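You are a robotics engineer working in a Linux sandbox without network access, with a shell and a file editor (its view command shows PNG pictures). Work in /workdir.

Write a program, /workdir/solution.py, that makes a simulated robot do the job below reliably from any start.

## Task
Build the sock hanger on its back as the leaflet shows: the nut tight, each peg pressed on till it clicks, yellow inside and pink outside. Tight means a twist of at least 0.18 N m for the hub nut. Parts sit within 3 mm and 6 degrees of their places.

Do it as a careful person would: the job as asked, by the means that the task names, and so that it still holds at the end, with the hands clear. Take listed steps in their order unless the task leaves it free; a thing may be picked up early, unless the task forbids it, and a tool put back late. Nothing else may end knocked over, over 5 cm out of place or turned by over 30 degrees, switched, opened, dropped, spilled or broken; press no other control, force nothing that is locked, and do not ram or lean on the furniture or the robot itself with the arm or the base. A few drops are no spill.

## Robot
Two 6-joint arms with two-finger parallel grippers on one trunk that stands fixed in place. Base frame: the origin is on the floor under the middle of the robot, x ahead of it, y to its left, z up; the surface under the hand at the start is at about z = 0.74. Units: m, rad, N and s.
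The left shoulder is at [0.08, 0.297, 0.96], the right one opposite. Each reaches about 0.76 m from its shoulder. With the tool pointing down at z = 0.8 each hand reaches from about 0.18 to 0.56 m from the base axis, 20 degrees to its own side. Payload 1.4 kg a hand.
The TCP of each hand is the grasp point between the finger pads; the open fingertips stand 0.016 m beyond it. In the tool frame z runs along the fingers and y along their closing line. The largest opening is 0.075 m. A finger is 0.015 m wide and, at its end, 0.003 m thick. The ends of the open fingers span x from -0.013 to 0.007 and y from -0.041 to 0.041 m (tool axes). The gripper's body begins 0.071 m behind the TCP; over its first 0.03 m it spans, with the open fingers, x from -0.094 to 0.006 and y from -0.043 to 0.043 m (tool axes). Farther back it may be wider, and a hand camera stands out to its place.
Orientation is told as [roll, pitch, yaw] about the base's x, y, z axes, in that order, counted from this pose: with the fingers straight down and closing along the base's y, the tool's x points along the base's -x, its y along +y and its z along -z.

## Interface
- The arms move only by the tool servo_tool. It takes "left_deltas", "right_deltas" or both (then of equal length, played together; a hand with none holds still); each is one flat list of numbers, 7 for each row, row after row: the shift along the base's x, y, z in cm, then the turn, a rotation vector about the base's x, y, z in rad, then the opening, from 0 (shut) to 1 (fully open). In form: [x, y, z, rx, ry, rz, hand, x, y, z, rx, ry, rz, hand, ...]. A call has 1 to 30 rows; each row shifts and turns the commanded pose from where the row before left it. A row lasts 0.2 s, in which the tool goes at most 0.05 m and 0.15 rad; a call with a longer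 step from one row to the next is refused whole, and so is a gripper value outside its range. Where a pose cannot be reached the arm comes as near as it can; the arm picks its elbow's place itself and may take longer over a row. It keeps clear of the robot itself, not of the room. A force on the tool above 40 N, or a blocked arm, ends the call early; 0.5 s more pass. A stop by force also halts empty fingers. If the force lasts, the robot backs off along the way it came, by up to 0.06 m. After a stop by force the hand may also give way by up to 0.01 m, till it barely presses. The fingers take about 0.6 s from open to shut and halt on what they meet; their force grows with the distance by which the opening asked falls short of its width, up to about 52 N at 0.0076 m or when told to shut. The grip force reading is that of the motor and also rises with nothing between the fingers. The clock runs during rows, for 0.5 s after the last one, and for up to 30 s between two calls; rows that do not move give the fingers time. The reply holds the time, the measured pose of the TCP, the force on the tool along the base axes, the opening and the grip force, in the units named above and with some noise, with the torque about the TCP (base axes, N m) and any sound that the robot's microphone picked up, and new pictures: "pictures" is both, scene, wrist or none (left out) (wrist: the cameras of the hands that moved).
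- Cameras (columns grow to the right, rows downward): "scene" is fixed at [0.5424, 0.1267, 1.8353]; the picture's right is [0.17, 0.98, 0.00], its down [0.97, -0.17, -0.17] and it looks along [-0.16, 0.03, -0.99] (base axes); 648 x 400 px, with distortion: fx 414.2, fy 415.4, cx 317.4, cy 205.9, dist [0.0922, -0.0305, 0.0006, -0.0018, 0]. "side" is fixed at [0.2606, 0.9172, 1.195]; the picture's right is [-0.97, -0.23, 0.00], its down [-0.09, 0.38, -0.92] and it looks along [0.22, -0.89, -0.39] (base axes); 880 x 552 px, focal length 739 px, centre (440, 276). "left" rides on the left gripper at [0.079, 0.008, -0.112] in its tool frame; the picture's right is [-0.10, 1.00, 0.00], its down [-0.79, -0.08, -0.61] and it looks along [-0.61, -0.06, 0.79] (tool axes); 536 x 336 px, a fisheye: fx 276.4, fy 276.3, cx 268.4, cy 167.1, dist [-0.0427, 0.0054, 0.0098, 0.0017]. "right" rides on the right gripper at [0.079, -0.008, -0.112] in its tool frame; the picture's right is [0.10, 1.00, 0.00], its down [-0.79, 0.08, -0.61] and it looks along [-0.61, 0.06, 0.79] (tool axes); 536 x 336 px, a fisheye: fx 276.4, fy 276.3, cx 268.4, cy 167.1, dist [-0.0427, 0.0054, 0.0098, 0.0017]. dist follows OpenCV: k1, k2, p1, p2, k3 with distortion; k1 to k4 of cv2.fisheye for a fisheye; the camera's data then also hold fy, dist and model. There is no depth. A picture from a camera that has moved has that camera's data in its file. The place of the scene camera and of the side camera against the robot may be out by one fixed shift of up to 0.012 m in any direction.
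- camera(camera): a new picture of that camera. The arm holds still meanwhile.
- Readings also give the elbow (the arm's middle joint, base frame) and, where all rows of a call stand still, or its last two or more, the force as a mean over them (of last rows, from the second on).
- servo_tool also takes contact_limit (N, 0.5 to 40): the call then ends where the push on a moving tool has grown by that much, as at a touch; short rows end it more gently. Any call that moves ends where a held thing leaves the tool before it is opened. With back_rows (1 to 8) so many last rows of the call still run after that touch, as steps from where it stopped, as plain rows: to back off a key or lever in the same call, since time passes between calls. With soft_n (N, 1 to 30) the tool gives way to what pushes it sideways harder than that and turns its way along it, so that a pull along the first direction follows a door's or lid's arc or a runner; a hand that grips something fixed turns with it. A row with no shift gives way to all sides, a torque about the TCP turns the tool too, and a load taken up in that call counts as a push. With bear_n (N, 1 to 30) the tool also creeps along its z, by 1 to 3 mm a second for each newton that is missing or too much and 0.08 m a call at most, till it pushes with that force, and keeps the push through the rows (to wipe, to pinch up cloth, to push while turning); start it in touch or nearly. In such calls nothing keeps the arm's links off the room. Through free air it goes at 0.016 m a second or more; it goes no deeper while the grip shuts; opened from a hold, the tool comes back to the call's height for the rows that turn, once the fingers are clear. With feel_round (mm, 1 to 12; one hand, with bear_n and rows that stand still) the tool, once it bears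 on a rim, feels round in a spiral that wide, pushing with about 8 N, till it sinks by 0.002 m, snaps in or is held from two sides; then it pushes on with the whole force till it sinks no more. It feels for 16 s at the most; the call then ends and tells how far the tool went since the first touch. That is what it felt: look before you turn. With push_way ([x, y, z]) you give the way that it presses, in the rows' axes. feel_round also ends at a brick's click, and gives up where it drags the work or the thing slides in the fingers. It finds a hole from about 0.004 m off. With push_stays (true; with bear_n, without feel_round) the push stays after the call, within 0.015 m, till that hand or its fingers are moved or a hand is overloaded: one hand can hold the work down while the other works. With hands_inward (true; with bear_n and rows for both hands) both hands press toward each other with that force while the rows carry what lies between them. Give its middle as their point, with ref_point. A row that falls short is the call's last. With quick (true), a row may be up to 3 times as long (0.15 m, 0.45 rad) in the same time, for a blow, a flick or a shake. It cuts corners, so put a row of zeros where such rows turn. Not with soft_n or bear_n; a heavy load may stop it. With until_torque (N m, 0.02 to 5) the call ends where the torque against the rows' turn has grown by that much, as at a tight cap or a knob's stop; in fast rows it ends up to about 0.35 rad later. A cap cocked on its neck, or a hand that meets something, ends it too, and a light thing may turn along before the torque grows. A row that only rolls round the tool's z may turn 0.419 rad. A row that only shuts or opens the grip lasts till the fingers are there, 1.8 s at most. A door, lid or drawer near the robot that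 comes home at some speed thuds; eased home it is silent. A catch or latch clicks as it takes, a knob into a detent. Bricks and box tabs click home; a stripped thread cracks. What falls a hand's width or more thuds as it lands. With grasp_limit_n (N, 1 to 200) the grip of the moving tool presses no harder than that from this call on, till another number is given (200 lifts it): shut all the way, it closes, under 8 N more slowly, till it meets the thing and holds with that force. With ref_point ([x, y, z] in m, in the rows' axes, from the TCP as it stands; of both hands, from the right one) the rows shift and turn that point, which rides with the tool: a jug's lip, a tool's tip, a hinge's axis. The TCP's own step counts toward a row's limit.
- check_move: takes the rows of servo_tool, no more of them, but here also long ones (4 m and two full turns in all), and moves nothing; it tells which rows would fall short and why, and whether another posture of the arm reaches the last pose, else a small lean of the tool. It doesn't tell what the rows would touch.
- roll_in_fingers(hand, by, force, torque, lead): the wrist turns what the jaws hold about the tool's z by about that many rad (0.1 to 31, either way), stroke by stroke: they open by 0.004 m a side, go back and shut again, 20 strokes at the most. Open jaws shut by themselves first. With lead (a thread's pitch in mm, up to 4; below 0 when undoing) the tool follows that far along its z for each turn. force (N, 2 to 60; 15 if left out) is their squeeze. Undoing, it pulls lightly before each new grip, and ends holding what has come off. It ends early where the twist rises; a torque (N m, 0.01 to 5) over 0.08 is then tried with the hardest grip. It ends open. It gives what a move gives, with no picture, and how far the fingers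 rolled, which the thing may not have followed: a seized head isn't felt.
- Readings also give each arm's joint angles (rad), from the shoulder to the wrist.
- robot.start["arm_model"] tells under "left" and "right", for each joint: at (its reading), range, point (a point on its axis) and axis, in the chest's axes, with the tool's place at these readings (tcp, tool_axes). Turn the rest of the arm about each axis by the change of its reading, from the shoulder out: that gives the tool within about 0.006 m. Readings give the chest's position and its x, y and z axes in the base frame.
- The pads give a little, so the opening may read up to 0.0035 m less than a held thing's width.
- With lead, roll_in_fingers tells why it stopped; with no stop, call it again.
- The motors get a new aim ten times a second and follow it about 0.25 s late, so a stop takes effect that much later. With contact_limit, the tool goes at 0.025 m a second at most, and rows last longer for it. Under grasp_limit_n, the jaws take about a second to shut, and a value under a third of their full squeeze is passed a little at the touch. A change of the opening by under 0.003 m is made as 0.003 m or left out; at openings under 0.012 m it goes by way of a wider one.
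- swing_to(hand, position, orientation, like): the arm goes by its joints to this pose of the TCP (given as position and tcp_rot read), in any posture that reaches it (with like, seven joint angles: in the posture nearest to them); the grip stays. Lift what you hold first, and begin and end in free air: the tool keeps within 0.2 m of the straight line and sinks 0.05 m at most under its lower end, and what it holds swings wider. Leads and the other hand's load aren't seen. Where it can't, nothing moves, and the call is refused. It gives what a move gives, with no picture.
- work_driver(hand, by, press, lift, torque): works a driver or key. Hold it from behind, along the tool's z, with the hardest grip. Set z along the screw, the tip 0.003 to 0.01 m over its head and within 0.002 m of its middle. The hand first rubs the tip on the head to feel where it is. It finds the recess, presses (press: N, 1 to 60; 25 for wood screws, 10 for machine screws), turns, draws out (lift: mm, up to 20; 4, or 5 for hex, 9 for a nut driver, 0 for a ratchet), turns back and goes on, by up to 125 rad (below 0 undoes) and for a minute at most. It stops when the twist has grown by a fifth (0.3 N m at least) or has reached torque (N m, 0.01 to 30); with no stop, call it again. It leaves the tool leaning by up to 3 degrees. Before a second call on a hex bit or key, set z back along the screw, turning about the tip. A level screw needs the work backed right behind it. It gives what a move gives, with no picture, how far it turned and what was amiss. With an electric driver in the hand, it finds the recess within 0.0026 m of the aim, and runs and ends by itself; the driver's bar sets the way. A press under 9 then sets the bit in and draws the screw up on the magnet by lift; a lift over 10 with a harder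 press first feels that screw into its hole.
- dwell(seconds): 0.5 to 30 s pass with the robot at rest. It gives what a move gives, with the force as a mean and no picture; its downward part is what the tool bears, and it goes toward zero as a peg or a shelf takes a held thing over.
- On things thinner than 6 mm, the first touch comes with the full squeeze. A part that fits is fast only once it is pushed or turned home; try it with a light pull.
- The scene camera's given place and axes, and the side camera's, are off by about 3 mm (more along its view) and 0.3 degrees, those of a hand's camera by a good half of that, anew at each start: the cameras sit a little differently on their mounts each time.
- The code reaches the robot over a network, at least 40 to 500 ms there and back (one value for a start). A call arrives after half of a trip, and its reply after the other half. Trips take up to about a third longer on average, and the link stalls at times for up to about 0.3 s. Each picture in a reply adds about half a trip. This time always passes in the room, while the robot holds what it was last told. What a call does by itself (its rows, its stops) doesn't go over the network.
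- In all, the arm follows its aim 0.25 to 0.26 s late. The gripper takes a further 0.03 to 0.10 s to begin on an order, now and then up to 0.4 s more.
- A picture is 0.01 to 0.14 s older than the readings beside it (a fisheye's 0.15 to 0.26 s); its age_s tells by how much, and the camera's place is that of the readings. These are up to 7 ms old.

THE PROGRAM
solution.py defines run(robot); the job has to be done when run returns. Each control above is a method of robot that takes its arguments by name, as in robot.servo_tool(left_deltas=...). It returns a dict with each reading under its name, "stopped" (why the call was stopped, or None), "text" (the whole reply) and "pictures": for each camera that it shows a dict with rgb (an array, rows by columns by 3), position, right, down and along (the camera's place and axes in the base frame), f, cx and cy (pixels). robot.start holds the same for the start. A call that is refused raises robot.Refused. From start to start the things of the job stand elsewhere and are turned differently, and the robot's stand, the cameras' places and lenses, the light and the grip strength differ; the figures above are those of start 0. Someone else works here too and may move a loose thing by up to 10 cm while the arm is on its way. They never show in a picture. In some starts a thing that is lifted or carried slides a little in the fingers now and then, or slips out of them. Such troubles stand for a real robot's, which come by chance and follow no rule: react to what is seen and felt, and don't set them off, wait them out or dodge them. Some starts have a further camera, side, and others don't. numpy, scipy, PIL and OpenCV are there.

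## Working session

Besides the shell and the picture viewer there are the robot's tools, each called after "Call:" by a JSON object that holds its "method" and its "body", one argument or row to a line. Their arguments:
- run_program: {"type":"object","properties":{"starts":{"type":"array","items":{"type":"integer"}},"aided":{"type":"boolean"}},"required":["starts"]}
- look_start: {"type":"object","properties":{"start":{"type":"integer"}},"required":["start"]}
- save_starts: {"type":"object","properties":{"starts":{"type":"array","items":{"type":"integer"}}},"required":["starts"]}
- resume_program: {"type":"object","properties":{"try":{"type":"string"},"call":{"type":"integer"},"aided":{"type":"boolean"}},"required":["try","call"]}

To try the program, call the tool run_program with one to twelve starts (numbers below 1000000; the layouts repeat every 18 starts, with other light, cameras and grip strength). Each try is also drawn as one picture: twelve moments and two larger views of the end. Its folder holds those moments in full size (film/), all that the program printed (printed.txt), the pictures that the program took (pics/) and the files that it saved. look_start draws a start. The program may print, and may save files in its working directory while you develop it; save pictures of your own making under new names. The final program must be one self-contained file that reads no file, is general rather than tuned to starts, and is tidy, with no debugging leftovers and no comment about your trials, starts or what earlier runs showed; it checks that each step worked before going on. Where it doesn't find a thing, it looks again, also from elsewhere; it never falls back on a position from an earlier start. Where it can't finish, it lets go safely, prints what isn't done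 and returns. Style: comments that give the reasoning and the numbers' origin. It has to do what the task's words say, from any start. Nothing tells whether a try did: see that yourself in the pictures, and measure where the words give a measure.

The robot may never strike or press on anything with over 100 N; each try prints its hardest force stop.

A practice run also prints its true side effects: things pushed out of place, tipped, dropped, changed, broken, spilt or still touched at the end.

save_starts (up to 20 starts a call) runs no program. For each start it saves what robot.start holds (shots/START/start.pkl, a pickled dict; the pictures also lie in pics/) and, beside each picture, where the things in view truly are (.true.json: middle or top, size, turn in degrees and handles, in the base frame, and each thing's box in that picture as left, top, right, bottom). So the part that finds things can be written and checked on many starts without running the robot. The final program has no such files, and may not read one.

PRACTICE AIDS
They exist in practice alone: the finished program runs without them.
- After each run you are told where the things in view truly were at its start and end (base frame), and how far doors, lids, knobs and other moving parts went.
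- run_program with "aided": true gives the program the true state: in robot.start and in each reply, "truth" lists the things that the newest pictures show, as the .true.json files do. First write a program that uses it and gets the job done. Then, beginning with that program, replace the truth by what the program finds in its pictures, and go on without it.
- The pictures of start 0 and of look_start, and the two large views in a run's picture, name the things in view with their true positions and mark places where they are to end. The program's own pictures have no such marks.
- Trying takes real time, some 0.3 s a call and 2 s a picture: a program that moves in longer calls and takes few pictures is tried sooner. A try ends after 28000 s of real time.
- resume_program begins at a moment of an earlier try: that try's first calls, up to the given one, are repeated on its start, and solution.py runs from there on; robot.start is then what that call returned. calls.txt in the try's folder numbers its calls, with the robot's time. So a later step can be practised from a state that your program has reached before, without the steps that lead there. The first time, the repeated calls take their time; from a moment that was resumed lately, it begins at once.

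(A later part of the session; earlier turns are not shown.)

```bash
cd /workdir; cat src/e_world.py
```

```text
# ------------------------------------------------------------------- finding and following parts

KIT = {('hub', 'teal'): 1, ('arm', 'white'): 4, ('hook', 'teal'): 1, ('disc', 'white'): 1,
       ('nut', 'red'): 1, ('peg', 'yellow'): 4, ('peg', 'pink'): 4}

# The ways in which a part can lie, the right way up first, each with the headings that look
# different. A peg tapers by 5 degrees, which is how it lies on a narrow side.
ALL_ROUND = np.arange(0, 360, 10) * DEG
UPRIGHT, OVER = np.eye(4), turn(X, np.pi)
RESTS = dict(
    hub=[(UPRIGHT, ALL_ROUND)],
    arm=[(turn(X, a * DEG), ALL_ROUND) for a in (0, 90, -90)],
    hook=[(UPRIGHT, ALL_ROUND), (OVER, ALL_ROUND)],
    disc=[(UPRIGHT, [0]), (OVER, [0])],
    nut=[(UPRIGHT, [0]), (OVER, [0]), (turn(X, 90 * DEG), ALL_ROUND[::2])],
    peg=[(UPRIGHT, ALL_ROUND[:18:2]), (turn(Y, 95 * DEG), ALL_ROUND),
         (turn(Y, 90 * DEG) @ turn(Z, 90 * DEG), ALL_ROUND)])

# What the gripper hides from its own camera, with a margin for the camera's seat.
FINGERS = {side: Solid(finger_pieces(side, 0, 1.5), spacing=50) for side in (1, -1)}
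PALM = Solid([block(-94, 10, 66, -100, -60)], spacing=50)
# A held peg's top is in the gripper's shade, whose edge is easily taken for the peg's.
SHADE = Solid([block(-8.3, 8.3, 6.4, 42, 68)], spacing=50)


def top_points(kind, count=40):
    """Some points on a part that show from above even in the finished hanger."""
    skin = SOLIDS[kind].skin(3)
    radius = np.linalg.norm(skin[:, :2], axis=1)
    hidden = SOLIDS[kind].holds(skin + 1.5 * MM * Z) | ~SOLIDS[kind].holds(skin - MM * Z)
    skin = skin[~hidden & (radius > dict(hub=38, arm=20, hook=20, disc=15).get(kind, -1) * MM)]
    return skin[np.random.default_rng(0).permutation(len(skin))[:count]]


TOPS = {kind: top_points(kind, 4 if kind in ('peg', 'nut') else 40) for kind, _ in KIT}


def tilt(T):
    return np.arccos(np.clip(T[..., 2, 2], -1, 1))


def distance_to(mask):
    return cv2.distanceTransform(np.uint8(~mask), cv2.DIST_L2, 5)


def difference(solid, A, B):
    """How far the solid's shape at one pose stands off that at the other."""
    a, b = carry(A, solid.corners), carry(B, solid.points)
    return np.linalg.norm(a[:, None] - b, axis=2).min(1).max()


class World:
    """The mat, the parts and the hands, kept up to date from the pictures."""
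    MAT_ERROR = spread(2, 0.4)  # the cloth's edge is soft
    FARTHEST = 0.42             # from farther away a 6 mm hole is less than 4 pixels wide

    def __init__(self, robot):
        self.robot, self.state = robot, Filter()
        self.hands = [Hand(robot, name, self.state) for name in ('left', 'right')]
        self.mat = Part(self.state, 'mat', 'blue')
        # One spare of each sort, so that a false sighting in the first survey doesn't keep a real
        # part from being entered. The hub can't be mistaken.
        self.parts = [Part(self.state, *sort) for sort, count in KIT.items()
                      for _ in range(count + (sort[0] != 'hub'))]
        self.hub, self.last_seen, self.surveyed = self.parts[0], {}, False
        self.bare = np.zeros(GRID.shape[:2], bool)  # where a picture has shown table or mat

    def known(self):
        return [part for part in self.parts if part.T is not None]

    def hanger(self):
        """The hub and all that is on it."""
        return [part for part in self.known()
                if part is self.hub or isinstance(part.carrier, Part)]

    def jolt(self, shift, angle):
        """The hanger may have slid and turned on the mat, and its arms swung in their slots."""
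        self.hub.loosen(spread([shift, shift, 0], [0, 0, angle]))
        for part in self.hanger():
            if part.kind in ('arm', 'hook'):
                part.loosen(spread(0, [0, 0, min(angle, 2.5)]), part.T[:3, 3])

    def missing(self):
        """The sorts of which too few are known."""
        known = [part.sort for part in self.known()]
        return [sort for sort, count in KIT.items() if known.count(sort) < count]

    def forget(self, part):
        """It isn't where it was thought to be."""
        self.last_seen[part.sort] = part.middle()
        part.T = part.carrier = part.seat = None

    def drop(self, part):
        """It has left the fingers. A hanger is too large to get far; a single part may roll."""
        if part is self.hub and len(self.hanger()) > 1:
            part.give_to(None)
            self.lay(part, 6, 6)
        else:
            self.forget(part)

    def off_mat(self, points):
        """How far the points lie outside the mat's edge; below zero on it."""
        return (np.abs(carry(inverse(self.mat.T), points)[..., :2]) - MAT_HALF).max(-1)

    def ground(self, points):
        return np.where(self.off_mat(points) < 0, MAT_TOP, TABLE_TOP)

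    def set_down(self, solid, T):
        """The pose moved up or down till it stands on the mat or the table."""
        corners = carry(T, solid.corners)
        return raised(T, (self.ground(corners) - corners[..., 2]).max(-1))

    def may_lean(self, part, T):
        """Whether it reaches onto the mat with its middle too far out to be sure to lie flat."""
        return (self.off_mat(carry(T, part.solid.corners)).min() < 4 * MM
                and self.off_mat(carry(T, part.solid.middle)) > -8 * MM)

    def doubt(self, part, T, shift, angle):
        """Covariance of a part at rest."""
        if self.may_lean(part, T):
            lean = min(12, 0.35 / part.solid.radius)  # the 7 mm step tips small parts most
            return spread([shift, shift, 3], [lean, lean, angle])
        if part.kind == 'peg' and tilt(T) < 0.5:  # it has some play on its holder pin
            return spread([shift, shift, 0.1], [0.5, 0.5, 2 * angle])
        return spread([shift, shift, 0.1], [0.1, 0.1, angle])

    def lay(self, part, shift, angle):
        """Enters a loose part as having come to rest about where it is."""
        T = part.T
        if not self.may_lean(part, T):
            rest = max((rest for rest, _ in RESTS[part.kind]), key=lambda rest: T[2, :3] @ rest[2, :3])
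            level = rot(rotvec((T @ inverse(rest))[:3, :3]) * Z)
            T = pose(part.middle(), level) @ rest @ pose(-part.solid.middle)
        part.put(self.set_down(part.solid, T), self.doubt(part, T, shift, angle))

    def find_mat(self, view):
        """Takes the largest blue patch for the mat."""
        _, labels, stats, _ = cv2.connectedComponentsWithStats(
            np.uint8(view.colours['blue'] > 0.5))
        if len(stats) < 2:
            return False
        pixels = np.argwhere(labels == 1 + stats[1:, cv2.CC_STAT_AREA].argmax())[:, ::-1]
        centre, size, angle = cv2.minAreaRect(np.float32(view.at_height(pixels, MAT_TOP)[:, :2]))
        missing = np.abs(2 * MAT_HALF - np.sort(size)) / 2 / MM  # part of it may be out of view
        if missing.max() > 100:
            return False
        angle = wrap(2 * (angle + 90 * (size[0] > size[1])) * DEG) / 2
        self.mat.put(pose([*centre, MAT_TOP]) @ turn(Z, angle),
                     spread([*(missing + 4), 0], [0, 0, 0.5]))
        return True

    def note_bare_ground(self, view):
        pixels = view.project(GRID)
        bare = view.shows(pixels) & (look_up(view.colours['ground'], pixels) > 0.7)
        # The leaflet's drawings have specks of the same colours.
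        self.bare |= cv2.morphologyEx(np.uint8(bare), cv2.MORPH_OPEN, np.ones((9, 9))) > 0

    def on_table(self):
        """The cells with some bare ground near them."""
        return cv2.blur(np.float32(self.bare), (31, 31)) > 0.6

    def see(self, view, hand):
        """Takes in a picture from a hand's camera. Returns each known part's fit to it."""
        view.T = hand.camera(view)
        self._align(view, hand)
        self._regain(view, hand)
        fits = self._follow(view, hand)
        self._discover(view, hand, fits)
        self.note_bare_ground(view)
        return fits

    @staticmethod
    def _gripper(hand):
        return [(solid, hand.T @ pose([0, side * hand.width / 2, 0]))
                for side, solid in FINGERS.items()] + [(PALM, hand.T)]

    def blockers(self, view, hand, T, part):
        """The solids that may hide some of a part at that pose."""
        found = self._gripper(hand)
        if part.kind == 'peg' and part.carrier is hand:
            found.append((SHADE, T))
        sight = carry(T, part.solid.middle) - view.T[:3, 3]
        for other in self.known():
            aside = np.linalg.norm(np.cross(other.middle() - view.T[:3, 3], unit(sight)))
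            if other is not part and aside < other.solid.radius + part.solid.radius:
                found.append((other.solid, other.where()))
        return found

    def _relative(self, view, hand, part):
        at = part.middle()
        return part.jacobian(at) - hand.jacobian(at, view)

    def _model_error(self, view, part):
        """No single picture is believed more closely than to half a pixel."""
        if part is self.mat:
            return self.MAT_ERROR
        sight, axes = part.middle() - view.T[:3, 3], twist_axes(part.where()[:3, :3])
        blur = 0.5 * np.linalg.norm(sight) / view.f[0]
        error = axes @ np.diag(np.r_[blur, blur, blur, blur / part.solid.levers] ** 2) @ axes.T
        if part.holder():  # off the ground only its size tells how far away it is
            error[:3, :3] += np.outer(sight, sight) * (blur / part.solid.levers.min()) ** 2
        return error

    def _fit(self, view, hand, part):
        T, covariance = part.where(), self.state.covariance(self._relative(view, hand, part))
        return Fit(view, part.solid, part.colour, T, covariance + self._model_error(view, part),
                   self.blockers(view, hand, T, part))

    def _learn(self, view, hand, part, fit):
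        error = self._model_error(view, part) * max(1, 0.7 / max(fit.support, 0.1)) ** 4
        # Neighbouring edge points err alike, so only about every sixth tells something new.
        soften = np.linalg.inv(6 * np.eye(6) + fit.information @ error)
        self.state.correct(self._relative(view, hand, part),
                           soften @ fit.information, soften @ fit.pull)
        view.T = hand.camera(view)

    def _align(self, view, hand):
        """First sets the camera right on the mat's outline, which can't be mistaken."""
        before = self.state.P
        for _ in range(2):  # the second time from close by, where the model is linear
            self.state.P = before
            fit = self._fit(view, hand, self.mat)
            if fit.support > 0.3:
                self._learn(view, hand, self.mat, fit)

    def _regain(self, view, hand):
        """Finds the hanger by its colours if it has slid or turned too far for the edge fits."""
        parts, hub = self.hanger(), self.hub
        if len(parts) < 2 or hub.carrier or view.distance(hub.middle()) > self.FARTHEST:
            return
        points = [carry(inverse(hub.T) @ part.where(), TOPS[part.kind]) for part in parts]
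        hidden = np.zeros(view.size[::-1], np.uint8)
        for solid, T in self._gripper(hand) + [(part.solid, part.where()) for part in self.known()
                                               if part.carrier is hand]:
            view.silhouette(solid, T, hidden)
        shown = view.shows(view.pixels) & (hidden == 0)
        # White that has no ground near it is the leaflet.
        near_ground = distance_to(view.colours['ground'] > 0.5) < 0.02 * view.f[0] / view.distance(hub.middle())
        maps = {colour: cv2.GaussianBlur(
            shown * (near_ground * view.colours[colour] - view.colours['ground']), (0, 0), 2)
            for colour in {part.colour for part in parts}}

        def scores(T):
            return sum(look_up(maps[part.colour], view.project(carry(T, own))).sum(-1)
                       for part, own in zip(parts, points))

        in_view = look_up(np.float32(shown), view.project(carry(hub.T, np.vstack(points))))
        if in_view.mean() < 0.35 or scores(hub.T) > 0.5 * in_view.sum():
            return
        best = hub.T
        for trials in scattered(5, 800, 3) * np.reshape([25, 25, 10, 4, 1.5], (5, 1, 1)):  # mm, degrees
            T = best @ pose(trials * [MM, MM, 0]) @ turn(Z, trials[:, 2] * DEG)
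            best = T[scores(T).argmax()]
        if scores(best) > scores(hub.T) + 0.2 * in_view.sum():
            before = hub.T, self.state.P.copy()
            hub.T = best
            self.lay(hub, 0, 0)
            self.jolt(2.5, 2.5)
            fits = [fit for fit in (self._fit(view, hand, part) for part in parts) if fit.seen > 0.4]
            if sum(fit.good for fit in fits) <= len(fits) / 2:  # the edges have to bear it out
                hub.T, self.state.P = before

    def _follow(self, view, hand):
        """Fits the known parts, the best seen first."""
        fits = {}

        def merit(part):
            shown = view.shows(view.project(carry(part.where(), TOPS[part.kind]))).mean()
            return shown ** 3 * min(part.solid.radius, 0.04) / view.distance(part.middle()) ** 2

        for part in sorted(self.known(), key=merit, reverse=True):
            distance = view.distance(part.middle())
            if distance > self.FARTHEST:
                continue
            fit = self._fit(view, hand, part)
            if part.carrier is hand:
                fit = self._allow_for_slide(view, hand, part, fit)
            loose = part.carrier is None and not any(other.carrier is part for other in self.parts)
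            if loose and fit.seen > 0.7:
                # Look-alike poses are weighed anew when the view is better or the fit is poor.
                if fit.seen / distance > 1.1 * part.clearest or not fit.good:
                    fit = self._review(view, hand, part, fit)
            fits[part] = fit
            if fit.good:
                self._learn(view, hand, part, fit)
            elif fit.seen > 0.6 and fit.support < 0.25 and loose:
                self.forget(part)
        return fits

    def _allow_for_slide(self, view, hand, part, fit):
        """Takes a held part to have slid between the pads if that fits the picture better."""
        before = self.state.P.copy()
        down = np.r_[hand.T[2, :3] * [1, 0, 1], 0, 0, 0] * 4 * MM  # its weight draws it this way
        part.loosen(spread([1.5, 0.1, 1.5], [0.2, 6, 0.2]) + np.outer(down, down), np.zeros(3))
        slid = self._fit(view, hand, part)
        if slid.score > max(fit.score, 0) * 1.1 + 6:
            return slid
        self.state.P = before
        return fit

    def _review(self, view, hand, part, fit):
        blob = (view.silhouette(part.solid, fit.T) > 0) & (view.colours[part.colour] > 0.5)
        found = blob.sum() > 30 and self._identify(
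            view, hand, [part], blob, self._explained(view, hand, part))
        if found and found[1].score > fit.score + 3:
            if difference(part.solid, found[1].T, fit.T) > 2.5 * MM:
                return self._adopt(view, hand, *found)
        if fit.good:
            part.clearest = fit.seen / view.distance(part.middle())
        return fit

    def _explained(self, view, hand, but=None):
        """The pixels that show the gripper, a known part or nothing."""
        mask = np.zeros(view.size[::-1], np.uint8)
        for solid, T in self._gripper(hand):
            view.silhouette(solid, T, mask)
        for part in self.known():
            if part is not but:
                view.silhouette(part.solid, part.where(), mask)
        return (distance_to(mask > 0) < 2.5) | ~view.shows(view.pixels)

    def _discover(self, view, hand, fits):
        """Looks for the parts that are not known, blob by blob, the largest first."""
        def wanted():
            return {part.sort: part for part in self.parts[::-1] if part.T is None
                    and (part.sort in self.missing() or not self.surveyed)}.values()

        if not wanted():
            return
        distance = view.distance(view.at_height(view.pixels, MAT_TOP))
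        near = (distance < self.FARTHEST) & (view.T[2, 3] - MAT_TOP > 0.5 * distance)
        scale = distance / view.f[0]
        while missing := wanted():
            hidden = self._explained(view, hand)
            # No part is wider than 9 cm; what covers more is the leaflet, the basket or the floor.
            bulky = distance_to((view.colours['ground'] > 0.5) | hidden) * scale > 0.055
            usable = near & ~hidden & (distance_to(bulky) * scale > 0.055)
            blobs = [(colour, blob) for colour in sorted({part.colour for part in missing})
                     for blob in view.blobs(colour, usable) if (scale[blob] ** 2).sum() > 120e-6]
            for colour, blob in sorted(blobs, key=lambda entry: -entry[1].sum()):
                parts = [part for part in missing if part.colour == colour]
                found = self._identify(view, hand, parts, blob, hidden)
                if found:
                    fits[found[0]] = self._adopt(view, hand, *found)
                    self._learn(view, hand, found[0], fits[found[0]])
                    break
                near &= ~blob
            else:
                return

    def _shapes(self, part, spot):
        """The ways in which the part may lie there, about its middle."""
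        shapes = [turn(Z, headings) @ rest for rest, headings in RESTS[part.kind]]
        if part.kind == 'nut' and abs(self.off_mat(spot)) < 0.02:  # it may lean on the mat's edge
            inside = carry(inverse(self.mat.T), spot)[:2]
            k = np.argmax(np.abs(inside) - MAT_HALF)
            edge = np.cross(Z, self.mat.T[:3, k] * np.sign(inside[k]))
            shapes.append(turn(edge, np.array([20, 40]) * DEG))
        return np.vstack(shapes) @ pose(-part.solid.middle)

    def _guesses(self, view, part, blob, hidden):
        """Poses of a part on a blob of its colour, each with how well the outlines agree."""
        solid, centre = part.solid, np.argwhere(blob).mean(0)[::-1]
        spot = view.at_height(centre, MAT_TOP + 8 * MM)
        reach = int(1.3 * solid.radius / view.distance(spot) * view.f[0]) + 6
        x, y, w, h = cv2.boundingRect(np.uint8(blob))
        evidence = np.pad((2 * view.colours[part.colour] - 1) * ~hidden, reach)
        evidence = evidence[y:y + h + 2 * reach, x:x + w + 2 * reach]
        for shape in self._shapes(part, spot):
            z = carry(self.set_down(solid, pose(spot) @ shape), solid.middle)[2]
            inside = view.silhouette(solid, pose(view.at_height(centre, z)) @ shape,
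                                     np.zeros((2 * reach + 1,) * 2, np.uint8), centre - reach)
            around = cv2.dilate(inside, np.ones((9, 9))) - cv2.dilate(inside, np.ones((3, 3)))
            template = np.float32(inside / inside.sum() - around / max(1, around.sum())) / 2
            _, best, _, shift = cv2.minMaxLoc(cv2.matchTemplate(evidence, template, cv2.TM_CCORR))
            T = pose(view.at_height(np.add(shift, (x, y)), z)) @ shape
            yield best, part, self.set_down(solid, T)

    def _identify(self, view, hand, parts, blob, hidden):
        """Which of these parts the blob is, and how it lies: (part, fit) or None."""
        guesses = [guess for part in parts for guess in self._guesses(view, part, blob, hidden)]
        least = max(0.4, max(guess[0] for guess in guesses) - 0.12)
        found = []
        for score, part, T in guesses:
            if score > least:
                doubt = self.doubt(part, T, 3, 5) + spread(1, 0.4)
                if part.kind == 'arm':  # the template says little about where it is lengthwise
                    doubt[:3, :3] += np.outer(T[:3, 0], T[:3, 0]) * 0.012 ** 2
                fit = Fit(view, part.solid, part.colour, T, doubt, self.blockers(view, hand, T, part))
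                if fit.support > 0.47 and fit.seen > 0.7:
                    # A part has mat or table round it; the basket's rim and the leaflet don't.
                    around = fit.edges.across(np.array([6.]), fit.edges.outline)
                    ground, unseen = (look_up(np.float32(image), around) > 0.4
                                      for image in (view.colours['ground'], hidden))
                    taken = hidden[view.silhouette(part.solid, fit.T) > 0].mean()
                    if ground.mean() > 0.55 and (ground | unseen).mean() > 0.72 and taken < 0.4:
                        found.append((part, fit))
        return max(found, key=lambda entry: entry[1].score, default=None)

    def _adopt(self, view, hand, part, fit):
        part.T = fit.T
        self.lay(part, 4, 5)
        part.clearest = fit.seen / view.distance(part.middle())
        return self._fit(view, hand, part)
```

```bash
cd /workdir; cat src/f_plan.py src/g_skills.py
```

```text
# ---------------------------------------------------------------------------------- planning

HOVER = 0.05  # a part is taken and put from straight above, through this height
DETOUR = 6    # from this cost on, a part is first laid down elsewhere and gripped anew
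SKINS = {kind: SOLIDS[kind].skin(1.5) for kind, _ in KIT}
SPARSE_SKINS = {kind: SOLIDS[kind].skin(5) for kind, _ in KIT}

# The gripper's body, the wrist behind it, and the camera on its stalk.
BODY_POINTS = Solid([block(-94, 8, 45, -101, -66), cylinder(38, -200, -101, 12, -44),
                     block(0, 62, 15, -140, -105), block(62, 108, 28, -145, -100)]).skin(12)
FINGER_POINTS = Solid(finger_pieces(1, 0), spacing=4).points


def gripper_points(opening):
    finger = FINGER_POINTS + Y * opening / 2
    return np.vstack([finger, finger * [1, -1, 1], BODY_POINTS])


class Grips:
    """The tool's poses, in a part's frame, that hold it well; each with its width and a cost."""
    LEANS = np.arange(-0.9, 0.91, 0.15)  # about the closing line, so the pads stay on the faces
    ROOM = 14 * MM                       # the fingers come down this much wider than the part

    def __init__(self, *families, steepest=0.5):
        rows = []
        for frame, x, z, headings, width, cost in families:
            for lean in self.LEANS:
                # The fingertip is 14 mm wide; its lower corner is to reach down to z.
                tip = pose([0, 0, (z + 7 * abs(np.sin(lean))) * MM], rot(lean * Y) @ DOWN)
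                rows += [(frame @ pose(x * MM * X) @ T @ tip @ pose(-16 * MM * Z), width * MM, cost, lean)
                         for T in turn(Z, np.array(headings) * DEG)]
        self.T, self.width, self.cost, leans = map(np.array, zip(*rows))
        # The wrist is soft: a tool that leans by 30 degrees skates off what it presses down on.
        # Such grips serve to fetch a part, but not to mount it.
        self.unfit = np.where(np.abs(leans) > steepest, np.inf, 0)


# Bars are held near the hole, which then hardly moves if they turn in the fingers, and best with
# the hole toward the camera, which then looks steeply down on hole and pin.
ACROSS, ANY_WAY = (0, 180), range(0, 360, 20)
GRIPS = dict(
    hub=Grips((UPRIGHT, 0, 6, ANY_WAY, 16, 0), steepest=1),
    arm=Grips(*[(UPRIGHT, x, 3, [way], 12.7, cost + way / 360) for way in ACROSS
                for x, cost in ((34, 0), (50, 0.5), (90, 2))],
              *[(pose(BAR_TOP / 2 * MM * Z) @ turn(X, a * DEG), 50, -1, ACROSS, BAR_TOP, 0)
                for a in (90, -90)]),
    hook=Grips(*[(UPRIGHT, 29.5, 6, [way], 12.7, way / 360) for way in ACROSS],
               *[(on_bow(a), 0, 1.5, ACROSS, 12, DETOUR) for a in (-90, -45, 0, 45)]),
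    disc=Grips((UPRIGHT, 0, 4.5, ANY_WAY, 29.4, 0)),
    nut=Grips((UPRIGHT, 0, 3, ANY_WAY, 25.6, 0)),
    peg=Grips((UPRIGHT, 0, 38, ACROSS, 10.8, 0), (UPRIGHT, 0, 38, (90, 270), 14.3, 0),
              steepest=0.35))

# Where the fingers close round an arm to swing it on its pin: the farther out, the more exactly.
FAR_GRIPS = Grips((UPRIGHT, 112, 4, ACROSS, 12.7, 0), (UPRIGHT, 85, 4, ACROSS, 12.7, 0.5))

# The turns about its own upright axis that leave a part the same.
SPINS = {kind: turn(Z, np.arange(n) * 2 * np.pi / n)
         for kind, n in dict(hub=1, arm=1, hook=1, disc=18, nut=18, peg=2).items()}


def cells(points):
    k = np.rint((points[..., :2] - GRID[0, 0, :2]) / CELL).astype(int)
    return np.clip(k[..., 0], 0, GRID.shape[0] - 1), np.clip(k[..., 1], 0, GRID.shape[1] - 1)


def widened(heights, margin):
    size = 2 * int(margin / CELL) + 1
    return cv2.dilate(heights, cv2.getStructuringElement(cv2.MORPH_ELLIPSE, (size, size)))


def reach_cost(hand, T, rise=HOVER):
    """Low where the arm has room in all joints, there and above, and the tool is about upright."""
    room = np.minimum(hand.solve(T)[1], hand.solve(raised(T, rise))[1])
    return np.where(room > 0.02, 0.1 / (np.abs(room) + 0.05) + 2 * (1 + T[..., 2, 2]), np.inf)


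class Relief:
    """How high things stand, as the world is now: the ground, bulky things and the parts."""

    def __init__(self, world, but=None):
        self.world = world
        self.ground = np.float32(world.ground(GRID))
        parts = np.zeros_like(self.ground)
        for part in world.known():
            if part is not but and not part.holder():
                points = carry(part.where(), SKINS[part.kind])
                np.maximum.at(parts, cells(points), np.float32(points[:, 2]))
        # Beyond the mat's middle, what is neither bare nor small is the leaflet's easel, which
        # rises at 55 degrees, or the basket, whose rim is 8 cm up.
        covered = ~world.bare & (world.off_mat(GRID) > 0) & (GRID[..., 0] > world.mat.T[0, 3])
        covered &= distance_to(parts > 0) * CELL > 0.012
        depth = distance_to(distance_to(distance_to(~covered) * CELL > 0.04) * CELL > 0.04) * CELL
        bulky = np.where(depth > 0, TABLE_TOP + np.clip(0.03 + 1.6 * depth, 0.08, 0.33), 0)
        # The beam that the arms stand on, with the 3 cm that the robot keeps off it by itself.
        beam = 0.865 * (GRID[..., 0] < 0.175) * (np.abs(GRID[..., 1]) < 0.47)
        self.things = np.float32(np.max([parts, bulky, beam], 0))
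        self.tight, self.wide = (np.maximum(self.ground, widened(self.things, margin))
                                 for margin in (4 * MM, 14 * MM))

    def grip_costs(self, hand, grips, poses):
        """For each pose of a part and each grip, the cost of having the hand there."""
        T = poses[..., None, :, :] @ grips.T
        costs = reach_cost(hand, T)
        for width in np.unique(grips.width):
            some = np.isfinite(costs) & (grips.width == width)
            points = gripper_points(width + Grips.ROOM)
            costs[some] += np.concatenate([self._crowding(carry(chunk, points)) for chunk
                                           in np.array_split(T[some], 1 + some.sum() // 300)])
        return costs

    def pick_costs(self, hand, part):
        grips = GRIPS[part.kind]
        return self.grip_costs(hand, grips, part.where()) + grips.cost + part.spoilt[hand]

    def mount_costs(self, hand, kind, target):
        """For each grip, the cost of mounting such a part there, turned as suits best."""
        return self.grip_costs(hand, GRIPS[kind], target @ SPINS[kind]).min(0) + GRIPS[kind].unfit

    def _crowding(self, points):
        at, z = cells(points), points[..., 2]
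        near = (z < np.where(self.wide[at] > MAT_TOP + MM, self.wide[at] + 0.008, 0)).any(-1)
        return np.where((z < self.tight[at] - MM).any(-1), np.inf, 0.7 * near)

    def clear(self, T, points, margin):
        points = carry(T, points)
        return (points[..., 2] > self.wide[cells(points)] + margin).all(-1)

    def route(self, hand, T, points):
        """A path of the joints to a pose: straight up as far as need be, across, and down."""
        def line(a, b):
            return np.linspace(a, b, int(np.abs(b - a).max() / 0.012) + 2)

        for vias in ([], [hand.home]):
            for level in np.arange(0.78, 1.05, 0.02):
                up, down = (hand.solve(raised(end, np.linspace(0, max(0, level - end[2, 3]), 30)))[0]
                            for end in (hand.T, T))
                corners = [up[-1], *vias, down[-1]]
                across = np.vstack([line(a, b) for a, b in zip(corners, corners[1:])])
                if self.clear(hand.tool_at(across[::2]), points, 0.015).all():
                    return [up, across, down[::-1]]
        raise Mishap('there is no free way for the hand')

    def free_spots(self, kind, keep_off, count):
        """Places where a part can lie flat, on the mat or the table, with room for the fingers."""
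        x, y, angle = np.random.default_rng(1).uniform(-1, 1, (3, 12000))
        centres = self.world.mat.T[:3, 3] + np.c_[0.2 * x - 0.06, 0.4 * y, 0 * x]
        T = pose(centres) @ turn(Z, np.pi * angle) @ pose(-SOLIDS[kind].middle * [1, 1, 0])
        points = carry(T, SPARSE_SKINS[kind][::7])
        off = self.world.off_mat(points)
        taken = self.things > 0
        taken[cells(keep_off)] = True
        free = distance_to(taken | ~(self.world.bare | (np.abs(self.world.off_mat(GRID)) < 0.012))) * CELL
        level = (off.max(1) < -6 * MM) | (off.min(1) > 8 * MM)
        T = T[level & (free[cells(points)].min(1) > 0.02)][:count]
        return self.world.set_down(SOLIDS[kind], T)


class Plan:
    """The cheapest hand, grip and target for moving a part in one go."""

    def __init__(self, relief, part, targets, target_costs=0, grip_costs=0):
        self.part, self.origin, self.cost, grips = part, part.where(), np.inf, GRIPS[part.kind]
        for hand in relief.world.hands:
            pick = relief.pick_costs(hand, part) + grip_costs
            if np.isfinite(pick).any() and len(targets):
                costs = pick + relief.grip_costs(hand, grips, targets)
                costs += np.reshape(target_costs, (-1, 1))
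                if costs.min() < self.cost:
                    self.index, self.number = np.unravel_index(costs.argmin(), costs.shape)
                    self.cost, self.hand, self.target = costs.min(), hand, targets[self.index]
                    self.grip, self.width = grips.T[self.number], grips.width[self.number]

    def spoil(self):
        """Makes this grip, and those within about 20 degrees of it, dearer from now on."""
        alike = np.linalg.norm(GRIPS[self.part.kind].T - self.grip, axis=(1, 2)) < 0.5
        self.part.spoilt[self.hand] += 0.7 * alike


# -------------------------------------------------------------------- looking, taking and putting

class Worker:
    """What the hands can do with any part."""
    CLOSE_LOOK = 0.21  # from here the longest part just fits in above the fingers

    def __init__(self, robot):
        self.robot, self.world = robot, World(robot)
        self.hands, self.active, self.plan = self.world.hands, None, None

    def held(self, hand):
        return next((part for part in self.world.known() if part.carrier is hand), None)

    def bulk(self, hand):
        """Points all over a gripper and what it carries, in the tool's frame."""
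        return np.vstack([gripper_points(max(hand.opening, hand.width))] + [
            carry(inverse(hand.T) @ part.where(), SPARSE_SKINS[part.kind])
            for part in self.world.known() if part.holder() is hand])

    def move(self, hand, steps, rest=0, **options):
        """Plays rows that should meet nothing unforeseen."""
        reply = hand.play(steps, rest, **options)
        self.check_grip(hand)
        if reply['stopped']:
            raise Mishap(f'the {hand.name} arm was stopped: {reply["stopped"]}')
        return reply

    def check_grip(self, hand):
        part = self.held(hand)
        if part and hand.width < 7 * MM:  # the thinnest grip reads 10 mm
            self.world.drop(part)
            raise Mishap(f'the {part} slipped out')

    def settle(self, hand, T, within=2 * MM, at=np.zeros(3), pace=0.015, tries=5):
        """Goes straight to a pose, then corrects till that point of the tool is near enough.

        The joints stick and then jump by about 1 mm, so full corrections would overshoot.
        """
        for _ in range(tries):
            miss = carry(T, at) - carry(hand.T, at)
            if (np.linalg.norm(miss / within) < 1
                    and np.linalg.norm(rotvec(T[:3, :3] @ hand.T[:3, :3].T)) < DEG):
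                return
            self.move(hand, hand.steps_to(T, pace) * (1 if np.linalg.norm(miss) > 2.5 * MM else 0.6))
        if np.linalg.norm((carry(T, at) - carry(hand.T, at)) / (within + 4 * MM)) > 1:
            raise Mishap(f'the {hand.name} arm falls short')

    def go(self, hand, T):
        """Goes through free air to a pose, with the other arm out of the way."""
        if self.active not in (None, hand):
            self.park()
        self.active = hand
        self.move(hand, hand.steps_along(*Relief(self.world).route(hand, T, self.bulk(hand))))

    def park(self):
        if self.active:
            self.go(self.active, self.active.parked)
        self.active = None

    def look(self, hand):
        reply = self.move(hand, [], rest=1, pictures='wrist')
        return self.world.see(View(reply['pictures'][hand.name]), hand)

    def look_at(self, spot, distance, hands=None, yaw=0):
        """Looks at a spot from about that far, if a free hand can get there."""
        # 17 degrees off the tool's axis is the middle of what the fingers leave of the picture.
        ahead = Hand.CAMERA + distance * (rot(-17 * DEG * Y) @ Z)
        yaws, leans = np.meshgrid(np.arange(-1.2, 1.21, 0.2), np.arange(-0.15, 0.7, 0.1))
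        T = (pose(spot) @ turn(Z, yaws.ravel()) @ turn(-Y, leans.ravel()) @ pose(R=DOWN)
             @ pose(-ahead))
        relief, points = Relief(self.world), gripper_points(Hand.FULL_OPENING)
        wish = np.where(relief.clear(T, points, 0.015), 0.5 * np.abs(yaws.ravel() - yaw), np.inf)
        options = [(reach_cost(hand, T, 0) + wish + 0.3 * (hand is not self.active), hand)
                   for hand in hands or self.hands if not self.held(hand)]
        costs, hand = min(options, key=lambda option: option[0].min())
        if np.isfinite(costs.min()):
            hand.opening = Hand.FULL_OPENING
            self.go(hand, T[costs.argmin()])
            return self.look(hand)
        return {}

    def survey(self):
        """Finds the mat from overhead, then lets each hand look over its half of it.

        Seeing the same things from several sides also shows each arm's errors.
        """
        for hand in self.hands:  # they start well above the table
            path = np.linspace(hand.q, hand.solve(hand.parked)[0], 150)
            self.move(hand, hand.steps_along(path))
        for _ in range(3):
            view = View(self.robot.camera(camera='scene')['pictures']['scene'])
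            if self.world.find_mat(view):
                break
        else:
            raise Mishap('the mat is not to be seen')
        self.world.note_bare_ground(view)
        for hand in self.hands:
            for x, y, yaw in ((-0.08, 0.3, 0.2), (0.1, 0.33, 0.3), (0.1, 0.1, -0.55), (-0.11, 0.1, 0)):
                self.look_at(self.world.mat.T[:3, 3] + [x, y * hand.side, 0], 0.31, [hand],
                             yaw * hand.side)
        self.world.surveyed = True

    def find_missing(self):
        """Looks all over the table, first where they were last seen, till all parts are known."""
        world = self.world
        for yaw in (0, 0.7, -0.7):
            spots = [world.mat.T[:3, 3] + [x, y, 0] for x in (-0.18, -0.06, 0.06, 0.18)
                     for y in np.arange(-0.4, 0.41, 0.16)]
            spots += [np.r_[spot[:2], MAT_TOP] for spot in world.last_seen.values()]
            while spots and world.missing():
                # Most promising is what has shown neither bare ground nor a known thing.
                strange = ~world.bare & (Relief(world).wide < MAT_TOP + MM) & world.on_table()
                promise = np.array([strange[np.linalg.norm(GRID - spot, axis=2) < 0.1].mean()
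                                    for spot in spots])
                if world.missing()[0] in world.last_seen:
                    promise -= np.linalg.norm(spots - world.last_seen[world.missing()[0]], axis=1)
                self.look_at(spots.pop(promise.argmax()), 0.27, yaw=yaw)
        if world.missing():
            raise Mishap('not to be found: ' + ', '.join(f'{c} {k}' for k, c in world.missing()))

    def inspect(self, part):
        """Makes sure from close by how a part lies."""
        for yaw in (0, 0.7):
            if part.T is not None and part.clearest < 0.8 / self.CLOSE_LOOK:
                self.look_at(part.middle(), self.CLOSE_LOOK, yaw=yaw)

    def shut_on(self, hand, part, width):
        hand.opening = 0
        self.move(hand, [], rest=1)
        if abs(hand.width + MM - width) > 3 * MM:  # the pads give by about 1 mm
            part.clearest = 0
            raise Mishap(f'the fingers shut to {hand.width / MM:.0f} mm on the {part}')

    def take(self, plan):
        """Picks a part up, and with a mounted one the hanger.

        Returns False, with nothing touched, if it turns out to lie otherwise.
        """
        self.plan, hand, part = plan, plan.hand, plan.part
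        load = self.world.hub if part.carrier else part
        planned, hand.opening = part.where() @ plan.grip, Hand.FULL_OPENING
        self.go(hand, raised(planned, HOVER))
        load.loosen(self.world.doubt(load, load.T, 2, 2))  # so the close looks count the most
        for height in (0.018, 0):  # a look from each level, since the part may be moved meanwhile
            fit = self.look(hand).get(part)
            if part.T is None:
                return False
            T = part.where() @ plan.grip
            change = twist_between(planned, T, planned[:3, 3])
            if np.linalg.norm(change[:3]) > 0.012 or np.linalg.norm(change[3:]) > 15 * DEG:
                return False
            if height and not fit.good:
                part.clearest = 0
                raise Mishap(f'the {part} is not clearly seen')
            hand.opening = plan.width + Grips.ROOM
            self.settle(hand, raised(T, height), 1.2 * MM)
        self.shut_on(hand, part, plan.width)
        # The fingers centre the part and turn its faces to theirs; the rest stays as it was seen.
        gripped = inverse(part.where() @ plan.grip) @ load.where()
        load.give_to(hand)
        load.loosen(spread([0.5, 2, 0.5], [2, 1, 3]), np.zeros(3))
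        load.tie(gripped, spread([10, 0.4, 10], [1, 20, 1]), np.zeros(3))
        self.settle(hand, raised(hand.T, 0.025), 6 * MM, pace=0.01)
        return True

    def look_at_load(self, part):
        """Looks at a held part, which may have slid in the fingers, and at what is below it."""
        fits = self.look(part.carrier)
        if not fits[part].good:
            raise Mishap(f'the {part} is not clearly seen in the fingers')
        return fits

    def let_go(self, hand, height=0.04):
        """Opens just wide enough to clear the part, and draws up between the pads' planes."""
        hand.opening = min(hand.width + 12 * MM, Hand.FULL_OPENING)
        rise = hand.T[:3, 1] * hand.T[2, 1]  # where one finger is below the other, it is to stay put
        hand.play([np.r_[3 * MM * rise, 0, 0, 0]] * 2)
        self.move(hand, hand.steps_to(pose(height * unit(Z - rise)) @ hand.T, 0.015))

    def press(self, hand, force, rest):
        """Pushes straight down. The robot may end such a call by itself, which is no mishap."""
        reply = hand.play([], rest, bear_n=force, push_way=[0, 0, -1])
        self.check_grip(hand)
        return reply

    def look_back(self, hand):
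        """Looks at what the hand has just left, with the fingers out of the picture's middle."""
        hand.opening = Hand.FULL_OPENING
        self.move(hand, [], rest=1)
        return self.look(hand)

    def put_down(self, target):
        """Lays down what was last taken. It may have slid in the fingers, so the way is felt."""
        hand = self.plan.hand
        self.go(hand, raised(target, 0.035) @ self.plan.grip)
        self.press(hand, 3, 20)
        load = self.held(hand)
        load.give_to(None)
        self.world.lay(load, 3, 4)
        self.let_go(hand)
        self.look_back(hand)
```

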